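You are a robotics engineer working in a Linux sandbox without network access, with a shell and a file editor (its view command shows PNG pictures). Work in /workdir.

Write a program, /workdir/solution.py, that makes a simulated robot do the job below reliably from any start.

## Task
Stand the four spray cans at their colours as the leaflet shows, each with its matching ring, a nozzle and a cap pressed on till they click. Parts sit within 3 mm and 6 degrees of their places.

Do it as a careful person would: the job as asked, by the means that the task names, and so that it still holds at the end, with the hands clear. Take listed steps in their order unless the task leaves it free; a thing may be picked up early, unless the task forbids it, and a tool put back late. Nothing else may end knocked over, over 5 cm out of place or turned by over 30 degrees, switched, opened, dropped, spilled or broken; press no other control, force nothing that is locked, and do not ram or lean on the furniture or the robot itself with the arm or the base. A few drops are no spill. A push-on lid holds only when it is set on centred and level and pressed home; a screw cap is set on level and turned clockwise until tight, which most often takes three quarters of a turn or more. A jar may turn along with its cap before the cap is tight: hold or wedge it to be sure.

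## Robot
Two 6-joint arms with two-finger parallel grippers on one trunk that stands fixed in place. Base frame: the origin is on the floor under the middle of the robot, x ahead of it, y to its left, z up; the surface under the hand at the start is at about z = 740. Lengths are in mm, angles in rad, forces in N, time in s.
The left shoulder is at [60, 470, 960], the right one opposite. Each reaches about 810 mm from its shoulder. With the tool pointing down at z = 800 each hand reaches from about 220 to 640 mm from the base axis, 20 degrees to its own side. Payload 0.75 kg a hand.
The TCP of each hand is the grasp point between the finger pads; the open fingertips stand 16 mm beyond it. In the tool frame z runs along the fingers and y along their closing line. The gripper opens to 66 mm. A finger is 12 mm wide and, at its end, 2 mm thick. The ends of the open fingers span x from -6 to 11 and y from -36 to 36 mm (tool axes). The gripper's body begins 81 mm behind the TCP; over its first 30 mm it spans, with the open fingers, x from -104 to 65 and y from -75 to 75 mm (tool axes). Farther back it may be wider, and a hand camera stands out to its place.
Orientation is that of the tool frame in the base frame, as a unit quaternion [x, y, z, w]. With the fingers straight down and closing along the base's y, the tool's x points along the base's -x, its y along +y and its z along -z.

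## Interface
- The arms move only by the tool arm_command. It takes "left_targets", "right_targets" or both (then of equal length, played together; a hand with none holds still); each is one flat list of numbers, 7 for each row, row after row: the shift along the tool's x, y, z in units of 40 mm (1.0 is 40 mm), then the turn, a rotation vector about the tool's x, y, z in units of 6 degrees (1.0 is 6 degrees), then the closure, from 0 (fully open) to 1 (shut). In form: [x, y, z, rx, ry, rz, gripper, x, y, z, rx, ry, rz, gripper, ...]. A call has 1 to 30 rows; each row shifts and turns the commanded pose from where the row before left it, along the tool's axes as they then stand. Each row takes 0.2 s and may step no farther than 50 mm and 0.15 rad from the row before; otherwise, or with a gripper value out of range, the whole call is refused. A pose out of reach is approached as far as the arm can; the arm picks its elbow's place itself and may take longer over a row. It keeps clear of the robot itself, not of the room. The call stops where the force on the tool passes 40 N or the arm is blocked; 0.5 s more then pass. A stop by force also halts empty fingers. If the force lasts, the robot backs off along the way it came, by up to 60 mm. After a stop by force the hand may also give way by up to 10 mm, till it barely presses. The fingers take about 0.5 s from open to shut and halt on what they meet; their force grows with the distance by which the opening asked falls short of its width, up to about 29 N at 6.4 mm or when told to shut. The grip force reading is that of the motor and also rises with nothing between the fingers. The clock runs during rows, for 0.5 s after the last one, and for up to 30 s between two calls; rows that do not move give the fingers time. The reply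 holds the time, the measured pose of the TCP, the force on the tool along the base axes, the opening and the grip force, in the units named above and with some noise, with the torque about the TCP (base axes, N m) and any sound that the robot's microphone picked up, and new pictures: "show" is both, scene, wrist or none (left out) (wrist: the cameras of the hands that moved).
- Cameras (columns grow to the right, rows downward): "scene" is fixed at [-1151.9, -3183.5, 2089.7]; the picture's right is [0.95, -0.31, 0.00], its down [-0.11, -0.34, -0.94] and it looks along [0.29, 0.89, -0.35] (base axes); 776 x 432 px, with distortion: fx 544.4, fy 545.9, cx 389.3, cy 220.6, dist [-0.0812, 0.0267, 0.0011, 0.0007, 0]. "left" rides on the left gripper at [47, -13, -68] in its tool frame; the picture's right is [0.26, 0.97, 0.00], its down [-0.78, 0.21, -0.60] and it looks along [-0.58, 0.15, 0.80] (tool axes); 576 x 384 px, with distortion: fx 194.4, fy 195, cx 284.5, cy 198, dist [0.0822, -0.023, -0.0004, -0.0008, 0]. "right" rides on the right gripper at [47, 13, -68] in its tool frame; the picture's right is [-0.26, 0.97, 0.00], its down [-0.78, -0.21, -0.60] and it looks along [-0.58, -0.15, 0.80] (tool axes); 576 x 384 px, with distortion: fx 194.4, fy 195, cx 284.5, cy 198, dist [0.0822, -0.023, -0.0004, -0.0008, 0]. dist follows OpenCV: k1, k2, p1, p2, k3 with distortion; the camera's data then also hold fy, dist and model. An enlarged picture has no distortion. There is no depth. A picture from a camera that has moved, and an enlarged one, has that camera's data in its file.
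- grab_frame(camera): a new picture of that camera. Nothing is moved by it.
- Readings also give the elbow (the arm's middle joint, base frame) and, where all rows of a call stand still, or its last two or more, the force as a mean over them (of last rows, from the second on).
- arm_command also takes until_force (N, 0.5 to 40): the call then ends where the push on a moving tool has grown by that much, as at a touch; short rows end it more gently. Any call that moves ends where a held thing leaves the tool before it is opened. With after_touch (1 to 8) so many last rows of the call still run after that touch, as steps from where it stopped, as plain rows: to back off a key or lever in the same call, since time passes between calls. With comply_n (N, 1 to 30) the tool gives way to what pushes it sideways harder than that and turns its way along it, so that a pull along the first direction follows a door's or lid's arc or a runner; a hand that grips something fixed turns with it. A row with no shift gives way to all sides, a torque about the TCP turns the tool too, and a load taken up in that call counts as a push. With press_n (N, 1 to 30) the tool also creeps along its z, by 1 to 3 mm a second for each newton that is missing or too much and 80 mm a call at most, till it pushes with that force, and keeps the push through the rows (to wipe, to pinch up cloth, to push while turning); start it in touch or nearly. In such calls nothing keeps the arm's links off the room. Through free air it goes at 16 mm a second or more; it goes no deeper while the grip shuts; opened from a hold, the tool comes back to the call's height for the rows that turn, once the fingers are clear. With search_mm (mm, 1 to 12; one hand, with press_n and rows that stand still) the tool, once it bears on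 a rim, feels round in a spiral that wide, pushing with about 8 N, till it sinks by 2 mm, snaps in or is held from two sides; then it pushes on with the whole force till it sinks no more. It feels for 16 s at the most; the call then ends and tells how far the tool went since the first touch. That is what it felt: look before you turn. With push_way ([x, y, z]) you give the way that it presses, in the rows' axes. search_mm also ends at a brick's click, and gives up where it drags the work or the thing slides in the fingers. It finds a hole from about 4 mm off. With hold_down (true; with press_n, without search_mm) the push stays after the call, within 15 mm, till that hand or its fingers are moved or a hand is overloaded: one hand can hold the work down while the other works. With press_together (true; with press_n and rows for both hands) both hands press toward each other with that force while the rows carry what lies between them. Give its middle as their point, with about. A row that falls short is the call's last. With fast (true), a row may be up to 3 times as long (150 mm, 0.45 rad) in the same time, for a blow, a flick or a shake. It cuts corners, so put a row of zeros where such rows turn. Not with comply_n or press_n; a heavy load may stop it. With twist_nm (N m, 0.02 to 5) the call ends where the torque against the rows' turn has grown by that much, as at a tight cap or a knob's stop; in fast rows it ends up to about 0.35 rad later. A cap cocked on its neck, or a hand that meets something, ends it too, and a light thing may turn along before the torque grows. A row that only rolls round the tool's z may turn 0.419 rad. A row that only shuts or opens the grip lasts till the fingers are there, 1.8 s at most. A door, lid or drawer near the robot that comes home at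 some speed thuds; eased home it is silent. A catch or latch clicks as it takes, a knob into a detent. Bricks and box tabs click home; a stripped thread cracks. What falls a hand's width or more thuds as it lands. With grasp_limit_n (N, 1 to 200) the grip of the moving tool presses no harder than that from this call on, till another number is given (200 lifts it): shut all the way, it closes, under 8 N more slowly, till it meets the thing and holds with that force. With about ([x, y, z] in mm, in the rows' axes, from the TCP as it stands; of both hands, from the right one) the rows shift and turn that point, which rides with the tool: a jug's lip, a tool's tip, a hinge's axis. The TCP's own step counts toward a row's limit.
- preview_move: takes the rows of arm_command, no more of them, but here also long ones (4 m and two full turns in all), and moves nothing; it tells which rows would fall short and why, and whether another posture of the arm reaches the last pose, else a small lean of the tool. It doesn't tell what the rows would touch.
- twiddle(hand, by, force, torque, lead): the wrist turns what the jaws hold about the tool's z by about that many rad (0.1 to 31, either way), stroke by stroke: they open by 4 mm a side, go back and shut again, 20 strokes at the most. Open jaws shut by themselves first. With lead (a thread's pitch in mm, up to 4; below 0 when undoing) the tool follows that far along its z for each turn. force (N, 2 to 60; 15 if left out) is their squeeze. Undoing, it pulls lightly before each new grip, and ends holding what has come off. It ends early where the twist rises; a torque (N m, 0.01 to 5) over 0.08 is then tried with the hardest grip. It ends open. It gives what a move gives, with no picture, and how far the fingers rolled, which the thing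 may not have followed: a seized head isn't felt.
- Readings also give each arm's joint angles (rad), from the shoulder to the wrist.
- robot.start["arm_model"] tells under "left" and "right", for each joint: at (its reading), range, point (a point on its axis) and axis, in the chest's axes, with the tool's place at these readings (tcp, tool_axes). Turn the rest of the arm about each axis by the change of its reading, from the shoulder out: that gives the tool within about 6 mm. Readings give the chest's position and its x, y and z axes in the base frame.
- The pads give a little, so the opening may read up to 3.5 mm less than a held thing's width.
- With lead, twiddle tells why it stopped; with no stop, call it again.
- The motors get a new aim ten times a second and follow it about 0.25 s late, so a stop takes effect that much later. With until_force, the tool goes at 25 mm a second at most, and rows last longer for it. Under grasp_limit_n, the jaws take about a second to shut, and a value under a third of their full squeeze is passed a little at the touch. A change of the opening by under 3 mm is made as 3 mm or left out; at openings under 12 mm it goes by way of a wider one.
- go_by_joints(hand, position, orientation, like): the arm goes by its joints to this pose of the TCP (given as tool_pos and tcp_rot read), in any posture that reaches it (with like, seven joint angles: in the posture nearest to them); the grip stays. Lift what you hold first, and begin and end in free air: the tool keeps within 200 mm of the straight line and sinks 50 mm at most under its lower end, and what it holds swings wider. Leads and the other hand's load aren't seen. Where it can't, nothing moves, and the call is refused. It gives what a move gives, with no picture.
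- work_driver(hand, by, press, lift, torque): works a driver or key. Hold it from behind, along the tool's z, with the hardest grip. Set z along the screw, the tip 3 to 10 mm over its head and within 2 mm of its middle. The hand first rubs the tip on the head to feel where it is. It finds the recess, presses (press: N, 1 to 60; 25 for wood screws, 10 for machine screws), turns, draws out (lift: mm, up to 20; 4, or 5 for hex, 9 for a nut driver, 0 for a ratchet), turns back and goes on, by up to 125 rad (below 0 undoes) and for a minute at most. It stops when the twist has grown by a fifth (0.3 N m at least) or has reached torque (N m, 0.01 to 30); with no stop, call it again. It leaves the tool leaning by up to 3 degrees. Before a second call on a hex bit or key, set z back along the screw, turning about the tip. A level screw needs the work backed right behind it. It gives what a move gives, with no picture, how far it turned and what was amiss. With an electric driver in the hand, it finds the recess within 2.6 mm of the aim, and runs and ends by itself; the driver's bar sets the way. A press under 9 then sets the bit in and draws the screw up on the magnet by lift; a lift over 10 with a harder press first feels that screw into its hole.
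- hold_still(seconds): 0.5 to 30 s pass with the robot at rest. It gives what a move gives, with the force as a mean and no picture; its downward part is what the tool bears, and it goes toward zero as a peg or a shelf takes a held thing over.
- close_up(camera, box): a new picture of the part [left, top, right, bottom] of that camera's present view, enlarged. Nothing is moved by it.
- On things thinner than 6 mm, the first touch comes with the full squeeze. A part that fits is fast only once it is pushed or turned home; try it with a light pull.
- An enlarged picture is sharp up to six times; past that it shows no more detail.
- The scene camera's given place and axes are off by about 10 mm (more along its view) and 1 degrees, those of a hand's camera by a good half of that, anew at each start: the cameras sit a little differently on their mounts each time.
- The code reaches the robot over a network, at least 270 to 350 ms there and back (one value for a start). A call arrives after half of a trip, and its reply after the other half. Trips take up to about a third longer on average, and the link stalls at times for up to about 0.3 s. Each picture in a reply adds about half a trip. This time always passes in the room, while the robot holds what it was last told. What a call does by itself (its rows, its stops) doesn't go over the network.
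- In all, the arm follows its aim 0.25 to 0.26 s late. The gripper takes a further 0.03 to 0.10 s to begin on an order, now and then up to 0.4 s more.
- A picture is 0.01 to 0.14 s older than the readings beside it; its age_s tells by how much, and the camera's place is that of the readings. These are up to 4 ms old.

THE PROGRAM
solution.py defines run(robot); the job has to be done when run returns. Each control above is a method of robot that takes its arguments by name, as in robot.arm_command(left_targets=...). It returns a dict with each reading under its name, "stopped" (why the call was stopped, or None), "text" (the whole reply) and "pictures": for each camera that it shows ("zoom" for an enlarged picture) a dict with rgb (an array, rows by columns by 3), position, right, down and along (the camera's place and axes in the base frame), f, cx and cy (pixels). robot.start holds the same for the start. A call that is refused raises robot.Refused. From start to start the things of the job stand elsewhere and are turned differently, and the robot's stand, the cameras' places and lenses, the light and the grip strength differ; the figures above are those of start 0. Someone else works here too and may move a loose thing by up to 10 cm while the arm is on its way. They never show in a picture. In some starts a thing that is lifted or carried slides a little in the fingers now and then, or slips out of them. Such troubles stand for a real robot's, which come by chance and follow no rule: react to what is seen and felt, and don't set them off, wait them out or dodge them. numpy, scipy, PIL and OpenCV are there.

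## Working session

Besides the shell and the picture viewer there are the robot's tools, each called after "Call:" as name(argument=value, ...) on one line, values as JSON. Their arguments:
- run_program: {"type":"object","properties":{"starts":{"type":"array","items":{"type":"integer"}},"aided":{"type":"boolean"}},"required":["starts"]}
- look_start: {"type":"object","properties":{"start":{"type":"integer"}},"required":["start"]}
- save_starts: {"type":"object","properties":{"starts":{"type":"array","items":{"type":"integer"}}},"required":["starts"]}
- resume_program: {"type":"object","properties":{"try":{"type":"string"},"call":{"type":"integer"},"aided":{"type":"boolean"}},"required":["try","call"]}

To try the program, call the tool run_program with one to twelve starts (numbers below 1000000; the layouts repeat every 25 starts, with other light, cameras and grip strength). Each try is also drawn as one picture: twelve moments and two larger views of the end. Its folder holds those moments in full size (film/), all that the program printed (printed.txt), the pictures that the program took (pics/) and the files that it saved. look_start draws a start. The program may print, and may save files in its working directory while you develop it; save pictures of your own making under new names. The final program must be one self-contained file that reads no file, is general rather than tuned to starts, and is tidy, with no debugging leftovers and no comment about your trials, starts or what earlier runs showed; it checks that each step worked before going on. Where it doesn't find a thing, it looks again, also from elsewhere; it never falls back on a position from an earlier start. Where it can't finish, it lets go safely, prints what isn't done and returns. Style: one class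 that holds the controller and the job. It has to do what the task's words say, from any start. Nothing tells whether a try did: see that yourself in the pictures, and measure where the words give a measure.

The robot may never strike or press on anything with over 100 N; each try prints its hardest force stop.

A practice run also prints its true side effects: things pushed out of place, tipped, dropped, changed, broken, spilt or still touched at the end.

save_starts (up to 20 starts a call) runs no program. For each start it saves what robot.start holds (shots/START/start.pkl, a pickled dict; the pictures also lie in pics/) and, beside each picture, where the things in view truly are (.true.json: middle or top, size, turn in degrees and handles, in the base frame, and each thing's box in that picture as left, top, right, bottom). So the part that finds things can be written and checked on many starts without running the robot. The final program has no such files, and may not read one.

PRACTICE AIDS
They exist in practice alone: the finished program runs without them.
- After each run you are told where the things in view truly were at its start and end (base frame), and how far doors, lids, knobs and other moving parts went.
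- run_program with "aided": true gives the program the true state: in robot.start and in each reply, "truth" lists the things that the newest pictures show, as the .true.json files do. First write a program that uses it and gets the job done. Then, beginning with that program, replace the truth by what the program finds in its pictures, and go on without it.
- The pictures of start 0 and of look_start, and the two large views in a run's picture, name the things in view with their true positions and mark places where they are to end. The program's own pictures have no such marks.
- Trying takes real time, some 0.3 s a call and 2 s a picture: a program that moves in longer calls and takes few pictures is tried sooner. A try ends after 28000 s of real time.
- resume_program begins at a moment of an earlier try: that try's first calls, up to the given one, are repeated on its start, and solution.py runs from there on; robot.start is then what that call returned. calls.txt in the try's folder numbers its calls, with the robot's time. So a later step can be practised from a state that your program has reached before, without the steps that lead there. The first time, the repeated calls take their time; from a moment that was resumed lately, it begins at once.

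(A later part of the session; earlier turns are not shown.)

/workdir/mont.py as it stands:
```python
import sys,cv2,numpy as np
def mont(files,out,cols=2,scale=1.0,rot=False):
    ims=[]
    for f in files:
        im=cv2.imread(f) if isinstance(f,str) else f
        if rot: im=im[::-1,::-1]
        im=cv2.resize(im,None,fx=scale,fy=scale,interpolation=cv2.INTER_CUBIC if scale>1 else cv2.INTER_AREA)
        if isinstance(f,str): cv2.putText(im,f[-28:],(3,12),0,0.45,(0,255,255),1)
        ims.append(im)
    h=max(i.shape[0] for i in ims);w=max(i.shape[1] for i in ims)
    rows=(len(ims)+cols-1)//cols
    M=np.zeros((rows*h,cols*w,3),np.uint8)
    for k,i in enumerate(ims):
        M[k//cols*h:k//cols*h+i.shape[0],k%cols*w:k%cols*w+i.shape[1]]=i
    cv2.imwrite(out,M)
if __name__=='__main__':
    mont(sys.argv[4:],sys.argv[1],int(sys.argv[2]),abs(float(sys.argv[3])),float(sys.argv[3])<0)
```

```bash
cd /workdir && cat src/e_find.py src/f_plan.py
```

```text
    # ------------------------------------------------------------------ finding things

    def top_view(self, views):
        """The colours of the table from above, just over the board, as most views see them."""
        points = np.dstack([MAP, np.full(MAP.shape[:2], TABLE_TOP + 14)])
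        layers = []
        for view in views:
            pixels = self.project(view, points)
            usable = (sample(view.free, pixels) > 0) & (np.linalg.norm(points - view.origin, axis=2) < 520)
            layers.append(np.where(usable[..., None], sample(view.rgb, pixels), np.float32(np.inf)))
        layers = np.sort(layers, axis=0)
        count = np.isfinite(layers[..., :1]).sum(0)
        rgb = (np.take_along_axis(layers, np.maximum(count - 1, 0)[None] // 2, 0)
               + np.take_along_axis(layers, np.minimum(count // 2, len(views) - 1)[None], 0))[0] / 2
        seen = count[..., 0] >= 2
        rgb[~seen] = 0
        if self.wood is None:
            central = rgb[seen & (np.abs(MAP - [440, 0]) < [120, 300]).all(2)]
            self.wood = np.median(central[central[:, 0] > np.median(central[:, 0])], axis=0)
        return {name: mask * seen for name, mask in tints(rgb, self.wood).items()}

    def nearest_views(self, views, point, count=7):
        showing = [v for v in views if sample(v.free, self.project(v, point[None]))[0]]
        return sorted(showing, key=lambda v: np.linalg.norm(v.origin - point))[:count]

    def level_at(self, point):
        """The height of the table, the board or the stand's plate at a place."""
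        under = [slab for slab in (self.slabs[name] for name in ("table", "board", "plate"))
                 if slab_distance(slab, np.r_[point[:2], slab.centre[2]]) <= 0]
        return max(slab.centre[2] + slab.half[2] for slab in under)

    def stand_guesses(self, masks):
        """Where the sockets may be, each time with the way to their tags: where they were, or beside the tags."""
        guesses = [({c: socket.base for c, socket in self.sockets.items()}, self.to_tags)] if self.sockets else []
        tags = {}
        for colour in COLOURS:
            shapes = [(np.abs(np.sqrt(12 * np.linalg.eigvalsh(np.cov(b.T))) - [20, 66]).sum(), b.mean(0))
                      for b in blobs(masks[colour]) if len(b) > 100]
            if not shapes:
                return guesses
            tags[colour] = np.r_[min(shapes, key=lambda shape: shape[0])[1], self.table + PLATE_TOP]
        centre = np.mean(list(tags.values()), axis=0)
        along = np.linalg.svd(list(tags.values()) - centre)[2][0]
        order = sorted(COLOURS, key=lambda colour: tags[colour] @ along)
        for to_tags in (np.cross(UP, along), np.cross(along, UP)):
            first = centre - TAG_TO_SOCKET * to_tags - 1.5 * SOCKET_PITCH * along
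            guesses.append(({colour: first + i * SOCKET_PITCH * along for i, colour in enumerate(order)}, to_tags))
        return guesses

    def find_stand(self, masks, views):
        """Fit the row of sockets with what stands in them; False if it is not seen."""
        options = []
        for bases, to_tags in self.stand_guesses(masks):
            sockets = [make_thing("socket", base, colour=colour) for colour, base in bases.items()]
            body = sockets + [make_thing(thing.kind, socket.base + HANDLING[thing.kind].seat * UP)
                              for socket in sockets for thing in self.stack(socket.colour)]
            showing = self.nearest_views(views, np.mean(list(bases.values()), axis=0), 10)
            options.append((self.fit(body, showing, freedoms(np.diag([7, 7, 7]), [UP * 0.04]), body), sockets, to_tags))
        match, sockets, to_tags = max(options, key=lambda option: option[0], default=(0, None, None))
        self.note("stand", [round(o[0], 2) for o in options])
        if match < 0.2:
            return False
        self.sockets = {socket.colour: socket for socket in sockets}
        for socket in sockets:
            socket.axes = np.eye(3)
            for thing in self.stack(socket.colour):
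                thing.base = socket.base + HANDLING[thing.kind].seat * UP
        across = unit(np.cross(UP, sockets[-1].base - sockets[0].base))
        self.to_tags = across * np.sign(across @ to_tags)
        centre = np.mean([socket.base for socket in sockets], axis=0) + 12 * self.to_tags - 10 * UP
        self.slabs["plate"] = make_slab(centre, rot_z(np.arctan2(across[1], across[0])), [96, 330, 20])
        return True

    def find_furniture(self, masks):
        """Find the board under the stand, and with it the table and the room that the leaflet takes up."""
        self.table = self.sockets[COLOURS[0]].base[2] - PLATE_TOP
        corners = cv2.boxPoints(cv2.minAreaRect(blobs(masks["wood"])[0].astype(np.float32)))
        sides = np.diff(corners[:3], axis=0)
        self.slabs["board"] = make_slab(np.r_[corners.mean(0), self.table], rot_z(np.arctan2(*sides[0, ::-1])),
                                        np.r_[np.linalg.norm(sides, axis=1), 2 * BOARD_THICKNESS])
        self.slabs["table"] = make_slab([500, 0, self.table - 100], np.eye(3), [2000, 2000, 200])
        self.slabs["robot"] = make_slab([ROBOT_FRONT - 200, 0, ROBOT_TOP - 200], np.eye(3), [400, 2000, 400])
        foot = np.r_[np.sort(corners[:, 0])[2:].mean() + LEAFLET_GAP, corners[:, 1].mean(), self.table]
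        slope = rot_y(LEAFLET_LEAN)
        self.slabs["leaflet"] = make_slab(foot + slope @ (LEAFLET_ROOM * [0.5, 0, 0.5]), slope, LEAFLET_ROOM)

    def leaning_fits(self, thing, views, spread, others=()):
        """Fits of a part that may lean on an edge, each with its match less a handicap."""
        options = []
        for tilt in ((0.2, 0, 0), (-0.2, 0, 0), (0, 0.2, 0), (0, -0.2, 0)):
            axes = turn(tilt) @ thing.axes
            seen = make_thing(thing.kind, middle(thing) - axes[:, 2] * HEIGHT[thing.kind] / 2, axes)
            ways = freedoms(np.diag([spread, spread, 7]), np.diag([0.25, 0.25, 0])[:2])
            options.append((self.fit([seen], views, ways, others, tries=4000) - 0.08, seen))
        return options

    def tipped_fits(self, kind, place, views, spread, tilt, sway, lift):
        """Fits of a part tipped by about so many radians, toward all sides, each with its match less a handicap."""
        can = kind == "can"
        back = CAN_BAND_HEIGHT if can else HEIGHT[kind] / 2
        pivot = np.r_[place, self.level_at(place) + RADIUS[kind] * np.sin(tilt) + back * np.cos(tilt) + 0.6 * lift]
        options = []
        for heading in np.radians(np.arange(0, 360, 30)):
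            axes = rot_z(heading) @ rot_y(tilt)
            thing = make_thing(kind, pivot - back * axes[:, 2], axes)
            ways = freedoms(np.diag([spread, spread, 4 + lift]), [UP * 0.3, sway * axes[:, 1]])
            options.append((self.fit([thing], views, ways, tries=3000 + 200 * lift, pivot=pivot, coarse=can) - 0.03, thing))
        return options

    def recognise(self, kind, place, views):
        """The best fit of a part of that kind, standing or tipped, at a place on the map, and its match."""
        def best(options):
            apart = [(match, thing) for match, thing in options
                     if all(thing_distance(other, middle(thing)) > 4 for other in self.things)]
            return max(apart, key=lambda option: option[0], default=(0.0, None))

        base, can = np.r_[place, self.level_at(place)], kind == "can"
        views = self.nearest_views(views, base + 10 * UP)
        spread, thing = 24 if can else 4 + RADIUS[kind] / 3, make_thing(kind, base)
        options = [(self.fit([thing], views, freedoms(np.diag([spread, spread, 4])), coarse=can), thing)]
        if not can:
            options += self.leaning_fits(make_thing(kind, base), views, spread)
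        for pose in TIPPED[kind]:
            if best(options)[0] < CONVINCING[kind] + 0.03:
                options += self.tipped_fits(kind, place, views, spread, *pose)
        return best(options)

    def find_parts(self, kind, colour, count, masks, views, doubt):
        """Add up to so many loose parts of a kind to the known things: from the board, the table or the stand."""
        mask = masks[colour or {"nozzle": "white", "cap": "dark"}[kind]].copy()
        cells = np.dstack([MAP, np.full(MAP.shape[:2], self.table + 12)])
        for thing in self.things:
            mask[thing_distance(thing, cells) < 3] = 0
        patch, surround = {"can": ((0, 18), (45, 55)), "ring": ((18, 25), (0, 12)), "nozzle": ((0, 6), (14, 20)),
                           "cap": ((0, 16), (32, 40))}[kind]
        board, plate = slab_distance(self.slabs["board"], cells) < 20, slab_distance(self.slabs["plate"], cells) < 3
        x, y = np.moveaxis(MAP - self.slabs["board"].centre[:2], -1, 0)
        table = ~board & ((x < 0) | (np.abs(y) > LEAFLET_ROOM[1] / 2 + 30))
        for place in (spots(mask * ~plate, board, patch, surround, count + 2)
                      + spots(mask, table, patch, surround, 3) + spots(mask * plate, board, patch, surround, 3)):
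            match, thing = self.recognise(kind, place, views)
            self.note("found?", kind, colour, place, match, thing and thing.base, thing and thing.axes[:, 2])
            if match > CONVINCING[kind] - doubt:
                thing.colour = colour
                if kind == "nozzle":
                    self.read_outlet(thing, self.nearest_views(views, thing.base, 12), 0.025, 12)
                self.things.append(thing)
                count -= 1
                if count == 0:
                    break

    def missing(self):
        """Kind, colour and number of the parts whose places are not known."""
        wanted = [(kind, colour, 1) for kind in ("ring", "can") for colour in COLOURS]
        wanted += [("nozzle", None, 4), ("cap", None, 4)]
        counts = [(kind, colour, n - sum(t.kind == kind and t.colour == colour for t in self.things))
                  for kind, colour, n in wanted]
        return [entry for entry in counts if entry[2] > 0]

    def find_missing(self, views, doubt=0.0):
        """Find the stand and then the parts whose places are not known."""
        masks = self.top_view(views)
        if self.find_stand(masks, views) and "board" not in self.slabs:
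            self.find_furniture(masks)
        for kind, colour, count in self.missing() if self.sockets else ():
            self.find_parts(kind, colour, count, masks, views, doubt)

    # ------------------------------------------------------------------ planning

    def hand_points(self, hand, width):
        """Points on the hand in the tool frame, fingers first, and how many belong to the fingers."""
        fingers = [[x, side * (width / 2 + y), 16 - 64 * t] for t in np.linspace(0, 1, 6) for side in (1, -1)
                   for x in np.linspace(-27 * t, 11 + 14 * t, 2 + int(2.5 * t)) for y in (0, 2.5 + 23 * t)]
        camera = -13 * SIDE[hand]
        blocks = [((40, 68), (camera - 15, camera + 15), (-60, -95)), ((-30, 30), (-75, 75), (-75, -111)),
                  ((-104, -30), (-30, 30), (-85, -145)), ((-35, 60), (-40, 40), (-111, -200))]
        body = []
        for block in blocks:
            lines = [np.linspace(a, b, int(abs(b - a) / 20) + 2) for a, b in block]
            grid = np.stack(np.meshgrid(*lines), -1).reshape(-1, 3)
            body.append(grid[sum(np.isin(grid[:, i], block[i]) for i in range(3)) > 0])
        return np.vstack([fingers] + body), len(fingers)

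    def gaps(self, points, skip=()):
        """The distance of each point from the things, and from the flat furniture."""
        centre = points.reshape(-1, 3).mean(0)
        spread = np.linalg.norm(points - centre, axis=-1).max() + 100
        near = [t for t in self.things + list(self.sockets.values())
                if all(t is not s for s in skip) and np.linalg.norm(middle(t) - centre) < spread]
        to_things = np.min([thing_distance(t, points) for t in near] + [np.full(points.shape[:-1], 99.0)], axis=0)
        return to_things, np.min([slab_distance(slab, points) for slab in self.slabs.values()], axis=0)

    @staticmethod
    def opening(kind):
        return min(66.0, 2 * RADIUS[kind] + 17)

    @staticmethod
    def grasps(kind, unusual):
        """The usual ways to hold a kind of part, or all ways, each with what speaks against it."""
        holds, leans = (HANDLING[kind].holds, LEANS + FLAT_LEANS) if unusual else (HANDLING[kind].holds[:1], LEANS)
        return [SimpleNamespace(pad=np.array(pad), height=height, lean=lean, cost=2 * (i > 0) + min(lean / 40, 2) ** 2)
                for i, (pad, height) in enumerate(holds) for lean in leans]

    @staticmethod
    def grasp_pose(thing, grasp, heading):
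        axes = thing.axes @ tool_axes(heading, grasp.lean)
        return thing.base + grasp.height * thing.axes[:, 2] - axes @ grasp.pad, axes

    def pose_cost(self, hand, thing, position, axes, skip, slack=0.0):
        """How awkward a pose of the hand round the thing is; infinite where it is off limits by more than the slack."""
        raised = position + HANDLING[thing.kind].rise * UP
        reach = max(self.reach(hand, position, axes), self.reach(hand, raised, axes))
        if not 230 < reach < 588 + slack or axes[2, 2] > -0.15 or abs(axes[2, 1]) > 0.6:
            return np.inf
        high = self.inverse(hand, raised, axes)
        low = self.inverse(hand, position, axes, high)
        bend, strain = min(abs(low[4]), high[4] * np.sign(low[4])), max(self.strain(low), self.strain(high))
        if bend < 0.25 - slack / 60 or abs(low[3] - high[3]) > 0.5 + slack / 60 or strain > 100:
            return np.inf
        points, fingers = self.hand_shapes[hand, thing.kind]
        points = position + points @ axes.T
        to_things, to_slabs = self.gaps(points, skip)
        to_slabs[:fingers] += 10
        gap = min(to_things.min(), to_slabs.min() - 6, thing_distance(thing, points[fingers:]).min())
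        if gap < 2.5 - slack:
            return np.inf
        tried = sum(np.exp(np.trace(axes @ failed.T) - 3) ** 4 for place, failed in self.failed_grasps
                    if np.linalg.norm(place - position) < 20)
        return (strain + 12 * tried + 2 * abs(axes[2, 1]) + (max(reach - 530, 0) / 25) ** 2
                + (max(18 - gap, 0) / 6) ** 2 + (max(0.5 - bend, 0) / 0.2) ** 2)

    def grasp_costs(self, thing, grasps, skip):
        """The cost of holding the thing where it is, by hand, grasp and heading."""
        return np.array([[[self.pose_cost(hand, thing, *self.grasp_pose(thing, grasp, heading), skip) + grasp.cost / 2
                           for heading in HEADINGS] for grasp in grasps] for hand in HANDS])

    def stops(self, thing, axes, counts):
        """Roomy places on the board for the part with those axes: so many for both hands, the left and the right."""
        board, radius = self.slabs["board"], RADIUS[thing.kind]
        spine = np.outer(np.linspace(-0.5, 0.5, 5), axes[:, 2] * [1, 1, 0]) * HEIGHT[thing.kind]
        places = []
        for x in range(260, 540, 20):
            for y in range(-380, 381, 20):
                feet = spine + [x, y, self.table + BOARD_THICKNESS]
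                room = min(self.gaps(feet + 5 * UP, [thing])[0].min(), slab_distance(self.slabs["plate"], feet).min())
                on_board = (np.abs((feet - board.centre) @ board.axes) < board.half - radius - 8)[:, :2].all()
                if on_board and room > radius + 12:
                    places.append((feet[0], (max(radius + 45 - room, 0) / 12) ** 2))
        chosen = []
        for hands, count in zip((HANDS, HANDS[:1], HANDS[1:]), counts):
            def cost(place):
                return place[1] + abs(max(np.linalg.norm(place[0] - self.shoulder[hand]) for hand in hands) - 450) / 50

            for _ in range(count):
                free = [place for place in places if all(np.linalg.norm(place[0] - other) > 35 for other in chosen)]
                chosen += [point for point, _ in sorted(free, key=cost)[:1]]
        return [make_thing(thing.kind, point + UP * radius * (1 - axes[2, 2]), axes) for point in chosen]

    def plan(self, thing, goal, unusual):
        """The first of the moves that take a part to its goal most easily, by way of up to three stops.

        Costs are kept for each turn of the part about its own axis: a nozzle has to arrive with none, and with
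        its outlet in sight of the hand's camera."""
        def moves(source, target):
            return source[..., None] + target[..., TURNED]

        grasps = self.grasps(thing.kind, unusual)
        picks = self.grasp_costs(thing, grasps, [thing])
        places, costs = [goal], [self.grasp_costs(goal, grasps, [thing])]
        to_go = [np.zeros(len(HEADINGS))]
        if thing.kind == "nozzle":
            to_go[0][1:] = np.inf
            costs[0] += OUTLET_HIDDEN
        if (moves(picks, costs[0]) + to_go[0]).min() > 8 and np.isfinite(picks).any():
            places += self.stops(thing, np.eye(3), (8, unusual, unusual))
            for heading in np.radians(range(0, 360, 45)) if unusual else ():
                places += self.stops(thing, rot_z(heading) @ rot_y(np.pi / 2), (1, 1, 1))
            costs += [self.grasp_costs(stop, grasps, [thing]) for stop in places[1:]]
            to_go += [np.full(len(HEADINGS), np.inf) for _ in places[1:]]
            steps = [[moves(source, target).min((0, 1, 2)) for target in costs] for source in costs[1:]]
            for _ in range(3):
                to_go[1:] = 3 + (np.array(steps)[:, :, None] + np.array(to_go)[:, TURNED]).min((1, 3))
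        totals = np.array([moves(picks, target) + rest for target, rest in zip(costs, to_go)])
        place, hand, grasp, pick, spin = np.unravel_index(totals.argmin(), totals.shape)
        end = make_thing(thing.kind, places[place].base, places[place].axes @ rot_z(np.radians(HEADINGS[spin])))
        return SimpleNamespace(cost=totals.min(), thing=thing, goal=end, last=place == 0, hand=HANDS[hand],
                               grasp=grasps[grasp], heading=HEADINGS[pick])

    def choose_move(self, things, goal):
        """The first good move that takes one of the things toward the goal, or else the best; None if there is none."""
        moves = []
        for unusual in (False, True):
            for thing in things:
                moves.append(self.plan(thing, goal, unusual))
                if moves[-1].cost < 22:
                    return moves[-1]
        return min((move for move in moves if np.isfinite(move.cost)), key=lambda move: move.cost, default=None)

    def within_reach(self, hand, position, axes):
        """The position, drawn in toward the shoulder if the arm would be all but straight there."""
        inward = unit((self.shoulder[hand] - position + axes[:, 2] * WRIST_TO_TCP) * [1, 1, 0])
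        return position + inward * max(self.reach(hand, position, axes) - 580, 0)

    def way_clear(self, hand, start, end):
        """Whether the hand and what it holds keep off everything while the joints turn evenly from start to end."""
        points, held = self.hand_points(hand, max(self.width(hand), 66 * (1 - self.closure[hand])))[0], self.held[hand]
        if held:
            points = np.vstack([points, held.grip[0] + hull_points(held.kind) @ held.grip[1].T])
        poses = [self.forward(hand, q) for q in np.linspace(start, end, int(np.abs(end - start).max() / 0.05) + 2)]
        swept = np.array([position + points @ axes.T for position, axes in poses])
        loose_cans = not all(self.stack(colour) for colour in COLOURS)
        far = np.linalg.norm((poses[0][0] - poses[-1][0])[:2]) > 40
        if loose_cans and far and not held and swept[..., 2].min() < self.table + HEIGHT["can"] + 24:
            return False
        return min(gap.min() for gap in self.gaps(swept, [held])) > 18

    def ways(self, hand, start, end):
        """Series of postures from start to end: the direct one, then for a loaded hand some by way of a third."""
        yield [start, end]
        if self.held[hand] and self.way_clear(hand, start, start) and self.way_clear(hand, end, end):
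            half = (start + end) / 2
            centre = (self.forward(hand, start)[0] + self.forward(hand, end)[0]) / 2
            axes = self.forward(hand, half)[1]
            for shift in DETOURS:
                position = centre + np.r_[shift, 0]
                via = self.inverse(hand, position, axes, half)
                if (position[0] > ROBOT_FRONT + 70 and 230 < self.reach(hand, position, axes) < 580
                        and self.strain(via) < 100 and np.abs(via - half).max() < 0.6 and self.way_clear(hand, via, via)):
                    yield [start, via, end]

    def travel(self, hand, position, axes, descend=True):
        """Go to a pose: straight up till a way is clear, across and straight down; False if that fails."""
        ends = [self.pose(hand), (position, axes)]
        up, down = [self.joints(hand)], [self.inverse(hand, position, axes)]
        clear = None
        for height in np.arange(min(ends[0][0][2], position[2]), 1080, 12):
            for column, (end, facing) in zip((up, down), ends):
                if height > end[2] + 3:
                    above = self.within_reach(hand, np.r_[end[:2], height], facing)
                    column.append(self.inverse(hand, above, facing, column[-1]))
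            clear = next((way for way in self.ways(hand, up[-1], down[-1])
                          if not self.slabs or all(self.way_clear(hand, *leg) for leg in zip(way, way[1:]))), None)
            if clear:
                break
        legs = [(self.follow, up[1:])] + [(self.swing, q) for q in (clear or [up[-1], down[-1]])[1:]]
        legs += [(self.follow, down[-2::-1])] * descend
        return all(go(hand, way) for go, way in legs if len(way))
```

```bash
cd /workdir && cat src/g_handle.py src/h_job.py; cat mk.sh; cat dev/harness.py dev/e4.py dev/e8.py dev/dropper.py dev/e6.py dev/lib.py ed.py sum.sh seg.sh
```

```text
    # ------------------------------------------------------------------ measuring from close by

    def others(self, *things):
        return [t for t in self.things if all(t is not thing for thing in things)]

    @staticmethod
    def frame_points(thing):
        """Points that a close picture of the thing has to hold: all of it, or the top of a standing can."""
        points = hull_points(thing.kind)
        if thing.kind == "can" and thing.axes[2, 2] > 0.8:
            points = points[points[:, 2] > 90]
        points = thing.base + points @ thing.axes.T
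        return np.vstack([points + 7 * step for step in np.vstack([np.eye(3), -np.eye(3)])])

    def read_outlet(self, nozzle, views, redness, width):
        """Turn the nozzle's axes so that x goes through its outlet; False unless that shows so red and so wide."""
        turned = nozzle.axes @ np.array([rot_z(angle) for angle in np.radians(range(360))])
        points, red, count = nozzle.base + turned @ OUTLET, 0.0, 0
        for view in views:
            r, g, b = (sample(view.rgb, self.project(view, points)) * (WOOD / self.wood)).T
            shown = ((unit(view.origin - points) * turned[:, :, 0]).sum(1) > 0.1) & ~self.behind_fingers(view, points)
            red, count = red + shown * np.maximum((r + b) / 2 - g, 0) / np.maximum(r, 60), count + shown
        red = red / (count + 0.5)
        contrast = np.minimum(red - 0.4 * red.max(), 0.4 * red.max()) * (count > 0)
        covered = sum(np.roll(contrast, step) for step in range(-OUTLET_HALF_WIDTH, OUTLET_HALF_WIDTH + 1))
        self.note("outlet", red.max(), covered.argmax(), (contrast > 0).sum())
        if red.max() < redness or (contrast > 0).sum() < width:
            return False
        nozzle.axes = turned[covered.argmax()]
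        return True

    def locate(self, hand, thing):
        """Measure a thing at rest in a close picture; False if it is not where it was."""
        view = self.look_closely(hand, self.frame_points(thing))
        seen = make_thing(thing.kind, thing.base, thing.axes)
        upright = thing.axes[2, 2]
        turns = [] if upright > 0.9999 else 0.12 * thing.axes.T[:2]
        options = [(self.fit([seen], [view], freedoms(np.diag([8, 8, 5]), turns), self.others(thing)), seen)]
        if options[0][0] < 0.45 and upright > 0.5 and thing.kind in ("ring", "nozzle", "cap"):
            options += self.leaning_fits(thing, [view], 8, self.others(thing))
        match, seen = max(options, key=lambda option: option[0])
        self.note("locate", thing.kind, match, seen.base - thing.base, seen.axes[:, 2], view=view, things=[seen])
        if match < 0.35:
            return False
        thing.base, thing.axes = seen.base, seen.axes
        if thing.kind == "nozzle" and not self.read_outlet(thing, [view], 0.1, 15):
            x, y, _ = (view.origin - thing.base) @ thing.axes
            if x > 0.3 * abs(y):
                thing.axes = thing.axes @ rot_z(np.arctan2(-y, -x))
        return True

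    def carry_along(self, hand, position, axes):
        """Put the held part where the tool's pose has it."""
        thing = self.held[hand]
        thing.base, thing.axes = position + axes @ thing.grip[0], axes @ thing.grip[1]

    def measure_held(self, hand, view, with_outlet):
        """Measure how the part sits between the fingers, near where it was or else slid farther."""
        thing = self.held[hand]
        self.carry_along(hand, view.tcp, view.tool)
        x, y, z = view.tool.T
        roll = np.cross(y, thing.axes[:, 2]) * (0.02 if thing.kind == "can" else 0.09)
        options = []
        for slide, tilt, handicap in ((4, 0.04, 0.0), (14, 0.35, 0.05)):
            seen = make_thing(thing.kind, thing.base, thing.axes)
            match = self.fit([seen], [view], freedoms([slide * x, 3 * y, slide * z], [tilt * y, roll]),
                             tries=900 * slide, pivot=view.tcp + view.tool @ thing.pad)
            options.append((match - handicap, seen))
        match, seen = max(options, key=lambda option: option[0])
        self.note("held", thing.kind, options[0][0], options[1][0], (seen.base - thing.base) @ view.tool, seen.axes[:, 2], view=view, things=[seen])
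        if match < 0.25 or with_outlet and not self.read_outlet(seen, [view], 0.12, 27):
            return False
        thing.grip = (seen.base - view.tcp) @ view.tool, view.tool.T @ seen.axes
        self.carry_along(hand, view.tcp, view.tool)
        return True

    # ------------------------------------------------------------------ handling

    def pick(self, move):
        """Look at the part from above, take it and lift it. Tells "held", "turned", "gone" or "missed"."""
        hand, thing, how = move.hand, move.thing, HANDLING[move.thing.kind]
        self.grip(hand, 1 - self.opening(thing.kind) / 66, rows=1)
        position, planned = self.grasp_pose(thing, move.grasp, move.heading)
        if not (self.travel(hand, position + how.rise * UP, planned) and self.locate(hand, thing)):
            return "gone"
        position, axes = self.grasp_pose(thing, move.grasp, move.heading)
        if np.linalg.norm(turn_between(planned, axes)) > 0.3:
            return "turned"
        if np.linalg.norm((position - self.pose(hand)[0])[:2]) > 3:
            self.line(hand, position + 0.8 * how.rise * UP, axes)
        if not (self.line(hand, position + (3 - how.slack) * UP, axes)
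                and self.settle(hand, position, axes, 1.5, how.slack)):
            self.line(hand, position + how.rise * UP, axes)
            return "missed"
        self.note("at part", self.pose(hand)[0] - position)
        self.grip(hand, 1.0, rows=5)
        position, axes = self.pose(hand)
        offset = (thing.base - position) @ axes
        offset[1] -= (middle(thing) - position) @ axes[:, 1]
        thing.grip, thing.pad = (offset, axes.T @ thing.axes), move.grasp.pad
        self.held[hand] = thing
        self.note("gripped", self.width(hand))
        if not self.holding(hand):
            self.release(hand)
            return "missed"
        self.line(hand, position + 25 * UP, axes)
        return "held"

    def placing_pose(self, hand, goal):
        """The tool's pose that has the held part at the goal."""
        offset, held_axes = self.held[hand].grip
        axes = goal.axes @ held_axes.T
        return goal.base - axes @ offset, axes

    def can_place(self, hand, goal, slack):
        return np.isfinite(self.pose_cost(hand, goal, *self.placing_pose(hand, goal), [self.held[hand]], slack))

    def lower(self, hand, position, axes, enough):
        """Lower the hand step by step till it is that little above a pose, or bears; tells how far above it is."""
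        above, stalls = self.pose(hand)[0][2] - position[2], 0
        while above > enough and stalls < 2:
            moved_on = self.line(hand, position + max(above - 7, -3.0) * UP, axes)
            before, above = above, self.pose(hand)[0][2] - position[2]
            stalls = 2 if not moved_on else stalls + 1 if before - above < 0.7 else 0
            self.rep(hand, position, axes, "  lower")
        return above

    def press(self, hand, axes, forces):
        """Push straight down, harder step by step, till there is a click or the hand sinks too far.

        The arm is a spring: it is aimed at where the same force as a weight would take it."""
        clicks, anchor = self.clicks, self.pose(hand)[0]
        aim = anchor.copy()
        for force in forces:
            aim[2] = self.pose(hand)[0][2] - 1
            q = self.inverse(hand, aim, axes, self.joints(hand))
            moved_on = self.send(hand, [self.motor_pose(hand, q, force)] * 3)
            self.rep(hand, anchor, axes, "  press %d" % force)
            if self.clicks > clicks or not moved_on or anchor[2] - self.pose(hand)[0][2] > 9:
                break
            aim += np.clip(0.7 * (anchor - self.pose(hand)[0]), -3, 3)

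    def release(self, hand):
        """Stop pushing, open the fingers and draw them up and away."""
        self.carry_along(hand, *self.pose(hand))
        thing, self.held[hand] = self.held[hand], None
        self.send(hand, [self.motor_pose(hand, self.joints(hand))] * 2)
        self.grip(hand, 1 - self.opening(thing.kind) / 66, rows=4)
        position, axes = self.pose(hand)
        self.line(hand, position + HANDLING[thing.kind].rise * UP, axes)

    def set_down(self, hand):
        """Lower whatever is still between the fingers on to what lies under it, and let go."""
        position, axes = self.pose(hand)
        if self.width(hand) > 5:
            self.lower(hand, np.r_[position[:2], self.table + 18], axes, 0.0)
        self.release(hand)

    def stack(self, colour):
        """The can of a colour and the parts that are on it."""
        return [t for kind in HANDLING for t in self.things if t.kind == kind and t.done == colour]

    def take_aim(self, hand, goal, stack):
        """Measure the held part and the can under it from the same place; False if either is not seen."""
        thing = self.held[hand]
        self.carry_along(hand, *self.pose(hand))
        view = self.look(hand) if thing.kind == "can" else self.look_closely(hand, self.frame_points(thing))
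        if not self.measure_held(hand, view, stack and thing.kind == "nozzle"):
            return False
        if stack:
            view = self.look_closely(hand, np.vstack([self.frame_points(t) for t in stack]))
            seen = [make_thing(t.kind, t.base, t.axes) for t in stack]
            match = self.fit(seen, [view], freedoms(np.diag([6, 6, 4])), seen + [thing])
            shift = seen[0].base - stack[0].base
            self.note("target", match, shift, view=view, things=seen + [thing])
            if match < 0.3:
                return False
            for t in stack + [goal]:
                t.base = t.base + shift
        return True

    def hover(self, hand, goal, height):
        """Bring the held part so high over the goal, turned if the hand needs that; False if it does not get there."""
        for spin in sorted(HEADINGS - 180, key=abs)[:1 if goal.kind == "nozzle" else None]:
            turned = make_thing(goal.kind, goal.base, goal.axes @ rot_z(np.radians(spin)))
            if self.can_place(hand, turned, 6.0):
                goal.axes = turned.axes
                break
        else:
            return False
        position, axes = self.placing_pose(hand, goal)
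        for _ in range(3):
            if not self.holding(hand):
                break
            here, facing = self.pose(hand)
            if np.linalg.norm((position - here)[:2]) < 20 and np.linalg.norm(turn_between(facing, axes)) < 0.4:
                return self.line(hand, position + height * UP, axes)
            self.travel(hand, position + (height + 7) * UP, axes)
        return False

    def approach(self, hand, goal):
        """Carry the held part low over the board to just before the stand, where the hand has room for that."""
        for distance in PORCHES:
            place = np.r_[(goal.base + distance * self.to_tags)[:2], self.table + BOARD_THICKNESS + 22]
            porch = make_thing(goal.kind, place, goal.axes)
            if np.linalg.norm((self.pose(hand)[0] - goal.base)[:2]) < distance + 30:
                break
            if self.can_place(hand, porch, 0.0):
                self.travel(hand, *self.placing_pose(hand, porch), descend=False)
                break

    def put(self, hand, goal):
        """Set the held part down at a free place; False, with the hand still shut, if that fails."""
        thing = self.held[hand]
        if not self.hover(hand, goal, 14):
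            return False
        self.take_aim(hand, goal, [])
        position, axes = self.placing_pose(hand, goal)
        self.settle(hand, position + 6 * UP, axes, 3.0, 3.0)
        self.lower(hand, position, axes, -0.5)
        if not self.holding(hand):
            return False
        self.release(hand)
        thing.base, thing.axes = goal.base, goal.axes
        return True

    def insert(self, hand, goal, stack):
        """Put the held can into its socket, or press the held part on a can; True once it is home.

        A part that goes over the can but does not click is left there; otherwise the hand stays shut."""
        thing, clicks = self.held[hand], self.clicks
        how = HANDLING[thing.kind]
        self.approach(hand, goal)
        if not (self.holding(hand) and (stack or self.take_aim(hand, goal, []))):
            return False
        for offset in AIM_OFFSETS:
            if not (self.hover(hand, goal, how.overlap + 13) and self.take_aim(hand, goal, stack)):
                return False
            position, axes = self.placing_pose(hand, goal)
            position += offset * unit(axes @ (thing.pad - self.mount[hand][0]) * [1, 1, 0]) + self.test_offset(stack)
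            self.settle(hand, position + (how.overlap + 5) * UP, axes, how.aim, 3.0)
            self.rep(hand, position, axes, "hover")
            enough = how.click if stack else -0.5
            down = self.holding(hand) and self.lower(hand, position, axes, enough) < enough + (3 if stack else 8)
            if down and stack and self.clicks == clicks:
                self.press(hand, axes, how.forces)
            if self.clicks > clicks or down and thing.kind != "nozzle":
                self.release(hand)
                if stack and self.clicks == clicks:
                    return False
                thing.base, thing.axes = goal.base, goal.axes
                return True
        return False

    # ------------------------------------------------------------------ the job

    def take_turn(self, hand):
        """Have every other hand parked out of the way."""
        for other in HANDS:
            if other != hand and other not in self.parked:
                if any(self.travel(other, PARKING * [1, SIDE[other], 1], tool_axes(0, 5)) for _ in range(2)):
                    self.parked.add(other)
        self.parked.discard(hand)

    def survey(self, shift):
        """Pictures of both hands from the viewing stations, moved by a shift where there is room."""
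        views = []
        for hand in HANDS:
            self.take_turn(hand)
            self.grip(hand, 0.0, rows=1)
            s = SIDE[hand]
            for *place, heading, lean, roll in STATIONS:
                axes = tool_axes(s * heading, lean, s * roll)
                position = self.within_reach(hand, np.add(place, shift) * [1, s, 1], axes)
                if self.slabs and min(map(np.min, self.gaps(position + self.hand_shapes[hand, "can"][0] @ axes.T))) < 25:
                    continue
                self.travel(hand, position, axes)
                views.append(self.look(hand))
        return views

    def take_stock(self, lost=None):
        """Find the stand and all loose parts anew, looking again from elsewhere while some are missing."""
        self.things = self.others(lost)
        for attempt, shift in enumerate(SURVEY_SHIFTS):
            views = self.survey(np.multiply(shift, [bool(self.slabs), 1, 1]))
            if not self.sockets:
                self.note("calib", self.calibrate(views))
            if attempt == 0:
                self.things = [t for t in self.things if t.done or t.base[2] > self.table + HEIGHT["can"] / 2]
            self.find_missing(views, 0.03 * attempt)
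            self.note("missing", self.missing())
            if len(self.missing()) <= self.given_up:
                return
        self.given_up = len(self.missing())

    def seated(self, hand, thing, under):
        """Whether a picture shows the part at its seat."""
        seen = self.locate(hand, thing)
        self.note("seated", thing.base - under.base - HANDLING[thing.kind].seat * UP)
        return seen and np.linalg.norm(thing.base - under.base - HANDLING[thing.kind].seat * UP) < 7

    def make_move(self, move, colour):
        """Take a part to the move's goal, which is the place of a colour if one is given.

        False if things are no longer known to be where they are thought to be."""
        hand, thing, goal = move.hand, move.thing, move.goal
        stack = self.stack(colour) if colour else []
        self.take_turn(hand)
        if colour and not stack:
            socket = self.sockets[colour]
            if not (self.travel(hand, socket.base + 75 * UP, self.grasp_pose(goal, move.grasp, move.heading)[1])
                    and self.locate(hand, socket)):
                return False
            goal.base = socket.base
        outcome = self.pick(move)
        self.note("pick", outcome)
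        origin = make_thing(thing.kind, thing.base, thing.axes)
        if outcome == "missed":
            self.failed_grasps.append(self.grasp_pose(thing, move.grasp, move.heading))
            return self.locate(hand, thing)
        if outcome != "held":
            return outcome == "turned"
        arrived = self.insert(hand, goal, stack) if colour else self.put(hand, goal)
        self.note("delivered", arrived)
        self.tell(thing.colour or thing.kind)
        if self.held[hand]:
            if not self.put(hand, origin):
                self.set_down(hand)
            return False
        if arrived and colour and (stack or self.seated(hand, thing, self.sockets[colour])):
            thing.done = colour
            return True
        return arrived and not colour or self.locate(hand, thing)

    def advance(self, kind, colour):
        """Make the next move that brings a part toward its place at a colour; False if there is none."""
        under = self.sockets[colour] if kind == "can" else self.stack(colour)[0]
        facing = rot_z(np.arctan2(self.to_tags[1], self.to_tags[0]))
        goal = make_thing(kind, under.base + HANDLING[kind].seat * UP, facing)
        loose = [t for t in self.things if t.kind == kind and not t.done and t.colour in (colour, None)]
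        loose.sort(key=lambda t: (t is not self.last_moved, np.linalg.norm(t.base - goal.base)))
        move = self.choose_move(loose, goal)
        if not move:
            self.note("NO PLAN", kind, colour, [t.base for t in loose])
            return False
        self.note("PLAN", kind, colour, move.cost, move.hand, move.grasp.height, move.grasp.lean, move.heading, 0, move.thing.base, move.goal.base, move.goal.axes[:, 2], move.last)
        self.last_moved = move.thing
        if not self.make_move(move, colour if move.last else None):
            self.take_stock(move.thing)
        return True

    def assemble(self):
        """Work through the leaflet's steps, in each from the middle sockets outward."""
        order = sorted(COLOURS, key=lambda colour: abs(self.sockets[colour].base[1]))
        for step, kind in enumerate(HANDLING):
            for colour in 2 * order:
                for _ in range(5):
                    if len(self.stack(colour)) != step or not self.advance(kind, colour):
                        break
#!/bin/bash
cd /workdir; cat src/a_*.py src/stations.py src/b_*.py src/[c-y]_*.py dev/harness.py "$@" > solution.py; python3 -m py_compile solution.py


import pickle,time,os,traceback
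np.set_printoptions(precision=2,suppress=True,linewidth=220)
LOG=open('log.txt','w')
def say(*a): print(*a,file=LOG,flush=True)
class Dev(SprayCanJob):
    def __init__(s,robot):
        super().__init__(robot); s.views=[]; s.truth={}; s.ncall=0
    def call(s,name,**k):
        o=super().call(name,**k); s.ncall+=1
        ex=[l for l in o['text'].split('\n') if l and not l.startswith(('left_','right_','time_s','chest','pictures','truth','left joints','right joints','head pan','taken','stops so far')) and 'times; it has' not in l]
        if ex: say('   !',s.ncall,name,ex)
        if o.get('stopped'): say('   ! STOPPED',s.ncall,name,o['stopped'])
        if 'truth' in o: s.truth=o['truth']
        for h in HANDS:
            if s.held[h] and not s.holding(h): say('   ! NOT HOLDING',s.ncall,h,s.width(h),s.pose(h)[0])
        return o
    def make_view(s,h,p):
        v=super().make_view(h,p); v.truth=s.truth; v.things=[SimpleNamespace(**t.__dict__) for t in s.things]; v.n=len(s.views); v.call=s.ncall; s.views.append(v); return v
    def note(s,*a,view=None,things=()):
        say('[%d t%.0f]'%(s.ncall,s.state['time_s']),*[round(float(x),2) if isinstance(x,(float,np.floating)) else x for x in a],'' if view is None else 'v%d'%view.n)
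        if view is not None:
            im=np.ascontiguousarray(view.rgb[...,::-1])
            for t in things:
                for u in s.project(view,s.visible_edges([t],view,s.others(t) if 0 else [])[0]): cv2.circle(im,tuple(np.round(u*16).astype(int)),12,(0,255,0),-1,cv2.LINE_AA,4)
            cv2.imwrite('fit_%03d_%s.jpg'%(view.n,a[0].split()[0]),im)
    def find_missing(s,views,*a):
        super().find_missing(views,*a)
        T={}
        for v in views:
            for t in v.truth: T[t['name'],tuple(t['centre'])]=t
        for t in T.values():
            k=t['name'].split()[-1]
            if k in HANDLING:
                m=[x for x in s.things if x.kind==k and np.linalg.norm(middle(x)-t['centre'])<14]
                tilt=np.degrees(np.arccos(np.clip(m[0].axes[2,2],-1,1))) if m else None
                if t['tilt']>3 or not m or tilt>8: say('   ODD',t['name'],t['centre'],'tilt',t['tilt'],'found',tilt and round(tilt))
    def test_offset(s,*a): return 0
    def tell(s,name):
        for t in s.truth:
            if name in t['name']: say('   truth',t['name'],t['centre'],'tilt',t.get('tilt'),'yaw',t.get('yaw'))
    def rep(s,h,p=None,R=None,tag=''):
        P,A=s.pose(h)
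        say(tag,s.ncall,'t%.1f'%s.state['time_s'],h[0],P if p is None else P-p,'' if R is None else np.degrees(turn_between(R,A)),'F',s.state[h+'_contact_force'],'w',s.width(h),s.state[h+'_grip_force'])
    def dump(s):
        for v in s.views: v.__dict__.pop('edges',None)
        pickle.dump(dict(views=s.views,errors=s.errors,mount=s.mount,start=s.robot.start),open('views.pkl','wb'))
    def find(s,name):
        return [np.array(t['centre']) for t in s.truth if name in t['name']]
def run(robot):
    j=Dev(robot)
    try: experiment(j)
    except Exception: say(traceback.format_exc()); print('CRASH')
    j.dump(); print('stacks',{c:len(j.stack(c)) for c in COLOURS},'cpu',round(time.process_time()))
def experiment(j):
    j.take_stock()
    for h in HANDS: e=j.errors[h]; say(h,np.degrees(e[:6]),e[6:9],np.degrees(e[9:]))
    j.assemble(); j.take_turn(None)
def flip(j,t,axes):
    goal=j.stops(t,np.eye(3),(0,0,1))[0]
    goal.axes=axes
    goal.base=goal.base+UP*(HEIGHT[t.kind] if axes[2,2]<-.5 else RADIUS[t.kind])
    for _ in range(4):
        m=j.plan(t,goal,True); j.last_moved=t
        say('FLIP',t.kind,m.cost,m.hand,m.grasp.height,m.grasp.lean,m.heading,m.goal.base,m.goal.axes[:,2],m.last)
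        if not np.isfinite(m.cost): return
        ok=j.make_move(m,None); say('  ok',ok)
        if not ok or m.last: break
    h=m.hand
    for lean,hd in ((5,0),(30,-50),(40,-20)):
        ax=tool_axes(SIDE[h]*hd,lean)
        j.travel(h,middle(t)+34*UP-ax@[7,0,12],ax); v=j.look_closely(h,j.frame_points(t)); j.note('odd '+t.kind,view=v,things=[])
        j.tell(t.kind)
OUTLET_HIDDEN=OUTLET_HIDDEN*0; OUTLET_HIDDEN[:]=0
def experiment(j):
    j.take_stock()
    for kind in ('ring','nozzle','cap'):
        L=sorted([t for t in j.things if t.kind==kind],key=lambda t:abs(t.base[1]))
        flip(j,L[0],rot_y(np.pi))
        if kind!='ring': flip(j,L[1],rot_z(1.)@rot_y(np.pi/2))
    j.survey(np.zeros(3)); j.take_turn(None)
def make_dropper(j,kinds,prob,most):
    rnd=np.random.default_rng(int(abs(j.state['left_tool_pos'][0]*10+j.state['right_tool_pos'][1]*37))+SEED)
    swing=j.swing; call=j.call; st=dict(n=0)
    def dswing(hand,q):
        t=j.held[hand]; start=j.joints(hand)
        if not t or t.kind not in kinds or st['n']>=most or rnd.random()>prob or np.abs(q-start).max()<.2: return swing(hand,q)
        st['n']+=1
        path=np.linspace(start,q,int(np.abs(q-start).max()/0.08)+2)[1:]
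        k=int(rnd.uniform(.1,.9)*len(path)); path=path[max(0,k-20):k+3]
        if k>20: swing(hand,path[0]); k=20
        def dcall(name,**a):
            key=hand+'_targets'
            if key in a:
                R=np.array(a[key]).reshape(-1,7); R[k:,6]=0; a[key]=R.ravel().tolist()
            return call(name,**a)
        j.call=dcall; j.follow(hand,path); j.call=call
        j.grip(hand,1.0,5); say('DROPPED',j.ncall,t.kind,t.colour,j.pose(hand)[0],j.width(hand))
        return False
    j.swing=dswing
SEED=0
def experiment(j):
    j.take_stock()
    make_dropper(j,['can'],.6,3)
    order = sorted(COLOURS, key=lambda colour: abs(j.sockets[colour].base[1]))
    for colour in 2*order:
        for _ in range(6):
            if j.stack(colour) or not j.advance('can',colour): break
    j.take_turn(None)
import sys,pickle,glob,numpy as np,cv2,importlib.util,os,subprocess
sys.path.insert(0,'/workdir')
np.set_printoptions(precision=2,suppress=True,linewidth=220)
def core():
    src=''.join(open(f).read() for f in sorted(glob.glob('/workdir/src/a_*.py'))+['/workdir/src/stations.py']+sorted(glob.glob('/workdir/src/b_*.py'))+sorted(glob.glob('/workdir/src/[c-y]_*.py')))
    open('/tmp/core_mod.py','w').write(src)
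    sp=importlib.util.spec_from_file_location('core_mod','/tmp/core_mod.py'); m=importlib.util.module_from_spec(sp); sys.modules['core_mod']=m; sp.loader.exec_module(m); return m
C=core()
class Fake:
    def __init__(s,st): s.start=st
def load(run):
    d=pickle.load(open(f'/workdir/runs/{run}/views.pkl','rb'))
    j=C.SprayCanJob(Fake(d['start'])); j.errors=d['errors']; j.mount=d['mount']
    return j,d['views'],d
def draw(j,v,things,others=(),scale=1,col=(0,255,0)):
    im=cv2.resize(np.ascontiguousarray(v.rgb[...,::-1]),None,fx=scale,fy=scale,interpolation=cv2.INTER_CUBIC)
    for t in things:
        P,_=j.visible_edges([t],v,[o for o in others if o is not t])
        for u in j.project(v,P): cv2.circle(im,tuple(np.round(((u+.5)*scale-.5)*16).astype(int)),14,col,-1,cv2.LINE_AA,4)
    return im
from mont import mont
def sub(f,a,b):
    s=open(f).read(); assert s.count(a)==1,(f,a,s.count(a)); open(f,'w').write(s.replace(a,b))
def cut(f,a,b,new):
    s=open(f).read(); assert s.count(a)==1,(f,a,s.count(a)); i=s.index(a); k=s.index(b,i) if b else len(s); open(f,'w').write(s[:i]+new+s[k:])
#!/bin/bash
# one line per run: kind(lean)xhovers for each move, plus events
for r in "$@"; do echo -n "$(basename $r): "; awk '/PLAN/&&!/NO PLAN/{if(k)printf "%s%s/%d ",k,l,h; k=substr($4,1,3); if($NF=="False")k=k">"; l=$9; h=0} /^hover/{h++} /pick (gone|missed|turned)/{k=k"!"$4} /delivered False/{k=k"!FAIL"} /STOPPED/{k=k"!STOP"} /DROPPED/{k=k"!DROP"} /ROWS swing/{k=k"~"} /NO PLAN/{printf "NOPLAN-%s-%s ",$5,$6} /missing \[\(/{printf "MISSING "} /Traceback/{printf "CRASH "} /thud/{k=k"!thud"} /out of reach/{k=k"!reach"} END{printf "%s%s/%d\n",k,l,h}' $r/log.txt; done
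#!/bin/bash
# seg.sh run from to : log lines between two call numbers
awk -v a=$2 -v b=$3 'match($0,/^\[[0-9]+ /){n=substr($0,2,RLENGTH-2)+0} n>=a&&n<=b' runs/$1/log.txt | grep -v -E "${4:-found\?|truth|outlet}" | cut -c1-165
```

```bash
cd /workdir && ls runs | tr '\n' ' '; echo; for r in runs/0{14,15,16,17,18,19,20,21}_*; do n=$(grep -c "NOT HOLDING" $r/log.txt 2>/dev/null); echo -n "$(basename $r):$n "; done; echo; ./sum.sh runs/018_* runs/021_*; cat dev/mont.py
```

```text
002_start1 004_start0 005_start0 006_start0 007_start0 007_start4 007_start9 008_start0 008_start9 009_start0 009_start34 010_start0 011_start0 012_start12 013_start2 013_start34 013_start7 013_start8 014_start1 014_start10 014_start11 014_start13 014_start14 014_start3 014_start5 014_start6 015_start10 016_start11 017_start6 018_start10 018_start11 018_start13 018_start3 019_start14 019_start15 019_start16 019_start6 020_start6 021_start14 021_start15 021_start3 021_start6 022_start17 022_start9 
014_start1:0 014_start10:0 014_start11:0 014_start13:0 014_start14:3 014_start3:0 014_start5:0 014_start6:1 015_start10: 016_start11: 017_start6:0 018_start10:0 018_start11:0 018_start13:0 018_start3:2 019_start14:6 019_start15:6 019_start16:6 019_start6:10 020_start6:0 021_start14:4 021_start15:0 021_start3:0 021_start6:0 
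018_start10: can~70/1 can44/1 can>38/0 can44/1 can>25/0 can44/1 rin!gone44/0 rin>5/0 rin50/1 rin44/1 rin38/1 rin32/1 noz>15/0 noz50/1 noz50/1 noz44/1 noz25/1 cap44/1 cap>5/0 cap44/1 cap44/1 cap32/1
018_start11: can50/1 can38/1 can>32/0 can38/1 can>~50/0 can38/1 rin44/1 rin38/1 rin32/1 rin32/1 noz~44/1 noz32/1 noz32/1 noz25/1 cap44/1 cap>5/0 cap38/1 cap32/1 cap25/1
018_start13: can32/1 can>5/0 can32/1 can>15/0 can25/1 can>5/0 can25/1 rin44/1 rin25/1 rin15/1 rin5/1 noz32/1 noz25/1 noz15/2 noz5/1 cap44/2 cap32/1 cap15/1 cap5/1
018_start3: can~62/1 can44/1 can>44/0 can38/1 can>5/0 can38/1 rin!thud!STOP!FAIL44/0 rin44/1 rin44/1 rin38/1 rin32/1 noz~~50/1 noz>15/0 noz~~50/1 noz44/1 noz32/1 cap~~50/1 cap>38/0 cap44/1 cap44/1 cap32/1
021_start14: can50/1 can>!STOP!FAIL56/0 can>!STOP!FAIL56/0 can>56/0 can44/1 can38/3 can32/1 rin44/1 rin50/1 rin38/1 rin25/1 noz>15/0 noz50/1 noz44/1 noz44/1 noz32/1 cap50/2 cap44/1 cap>5/0 cap44/1 cap>5/0 cap32/1
021_start15: can25/1 can25/1 can5/2 can>32/0 can5/3 rin15/1 rin15/1 rin15/1 rin15/1 noz!turned32/0 noz!turned44/0 noz38/1 noz15/1 noz!turned5/0 noz5/1 noz!turned5/0 noz!reach!reach5/3 cap38/1 cap25/1 cap50/1 cap5/1
021_start3: can62/1 can44/1 can>44/0 can38/1 can>5/0 can38/1 rin44/1 rin44/1 rin38/1 rin32/1 noz50/1 noz>5/0 noz44/1 noz44/1 noz32/1 cap~~50/1 cap>32/0 cap44/1 cap44/1 cap32/1
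021_start6: can25/1 can>25/0 can15/1 can50/1 can5/1 rin25/1 rin25/1 rin15/1 rin5/1 noz38/1 noz!gone25/0 noz!turned15/0 noz32/1 noz!turned15/0 noz15/1 noz!turned5/0 noz!reach!reach5/3 cap32/1 cap15/1 cap~~44/1 cap>5/0 cap5/1cat: dev/mont.py: No such file or directory
```

```bash
cd /workdir && cat mont.py; cat dev/t31.py; grep -B12 -A22 "thud" runs/018_start3/log.txt | grep -v "found?" | cut -c1-200 | head -70
```

```text
import sys,cv2,numpy as np
def mont(files,out,cols=2,scale=1.0,rot=False):
    ims=[]
    for f in files:
        im=cv2.imread(f) if isinstance(f,str) else f
        if rot: im=im[::-1,::-1]
        im=cv2.resize(im,None,fx=scale,fy=scale,interpolation=cv2.INTER_CUBIC if scale>1 else cv2.INTER_AREA)
        if isinstance(f,str): cv2.putText(im,f[-28:],(3,12),0,0.45,(0,255,255),1)
        ims.append(im)
    h=max(i.shape[0] for i in ims);w=max(i.shape[1] for i in ims)
    rows=(len(ims)+cols-1)//cols
    M=np.zeros((rows*h,cols*w,3),np.uint8)
    for k,i in enumerate(ims):
        M[k//cols*h:k//cols*h+i.shape[0],k%cols*w:k%cols*w+i.shape[1]]=i
    cv2.imwrite(out,M)
if __name__=='__main__':
    mont(sys.argv[4:],sys.argv[1],int(sys.argv[2]),abs(float(sys.argv[3])),float(sys.argv[3])<0)
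from lib import *
from types import SimpleNamespace as NS
def scan(run,n,kind,zs,rs):
    j,V,d=load(run); v=V[n]
    t=min([t for t in v.things if t.kind==kind],key=lambda t:np.linalg.norm(t.base-v.tcp)); t=NS(**t.__dict__)
    m=j.fit([t],[v],C.freedoms(np.diag([9,9,5]),[] if abs(t.axes[2,2])>.9 else .15*t.axes.T[:2]))
    out=[]
    a=np.linspace(0,2*np.pi,90)
    for z in zs:
        sc=[]
        for r in rs:
            P=t.base+np.c_[r*np.cos(a),r*np.sin(a),0*a+z]@t.axes.T; T=np.c_[-np.sin(a),np.cos(a),0*a]@t.axes.T
            u=j.project(v,P); dx,dy=C.unit(j.project(v,P+.1*T)-u).T
            sc.append((C.sample(v.edges,u)*np.c_[dy*dy-dx*dx,-2*dx*dy]).sum(1).mean())
        sc=np.array(sc); pk=[i for i in range(1,len(rs)-1) if sc[i]>sc[i-1] and sc[i]>sc[i+1] and sc[i]>.15]
        out.append((z,[(round(float(rs[i]),1),round(float(sc[i]),2)) for i in pk]))
    print(run,n,kind,round(m,2),out)
for n in (34,35,36): scan('022_start17',n,'ring',[0],np.arange(18,27,.1))
for n in (45,46,47,51): scan('022_start9',n,'cap',[0],np.arange(15,20,.1))
for r,n in (('022_start9',39),('022_start9',40),('022_start17',45)): scan(r,n,'nozzle',[0,1],np.arange(1,8,.1))
  lower 212 t420.1 r [1.3  0.06 0.73] [ 0.21 -0.42  0.06] F [1.7, 1.1, -1.1] w 50.8 32.1
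  lower 213 t422.0 r [1.1  0.19 0.65] [ 0.2  -0.27 -0.06] F [1.6, 0.9, -2.3] w 50.8 32.5
[216 t428] delivered True 
   truth blue spray can [598.0, -167.0, 823.0] tilt 0 yaw -92.0
   truth blue colour ring [482.0, -7.0, 754.0] tilt 0 yaw -89.0
[217 t428] locate can 0.76 [-0.71 -0.02  0.47] [0. 0. 1.] v43
[217 t428] seated [-0.71 -0.02  0.47] 
[217 t428] PLAN ring yellow 13.61 right 7.7 44 50 220 [457.13 113.7  748.87] [601.73  -8.61 864.58] [0. 0. 1.] True 
[222 t439] locate ring 0.87 [-1.44 -0.63  0.9 ] [0. 0. 1.] v44
[224 t444] at part [-0.02 -0.59  0.86] 
[225 t446] gripped 49.0 
[226 t448] pick held 
   ! 227 arm_command ['heard: thud', 'stopped in row 11 (right hand): the held thing left the tool; the commanded pose is now the measured one']
   ! STOPPED 227 arm_command stopped in row 11 (right hand): the held thing left the tool; the commanded pose is now the measured one
   ! NOT HOLDING 227 right 0.0 [452.35 109.11 939.9 ]
   ! NOT HOLDING 228 right 0.0 [452.07 108.91 939.48]
[228 t453] delivered False 
   truth yellow spray can [597.0, -8.0, 823.0] tilt 0 yaw 3.0
   truth yellow colour ring [451.0, 112.0, 754.0] tilt 0 yaw -115.0
[283 t524] stand [0.4, 0.4, 0.02] 
[283 t524] outlet 0.06 177.0 
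[283 t524] outlet 0.07 177.0 
[283 t524] outlet 0.04 336.0 
[283 t524] outlet 0.08 171.0 
```

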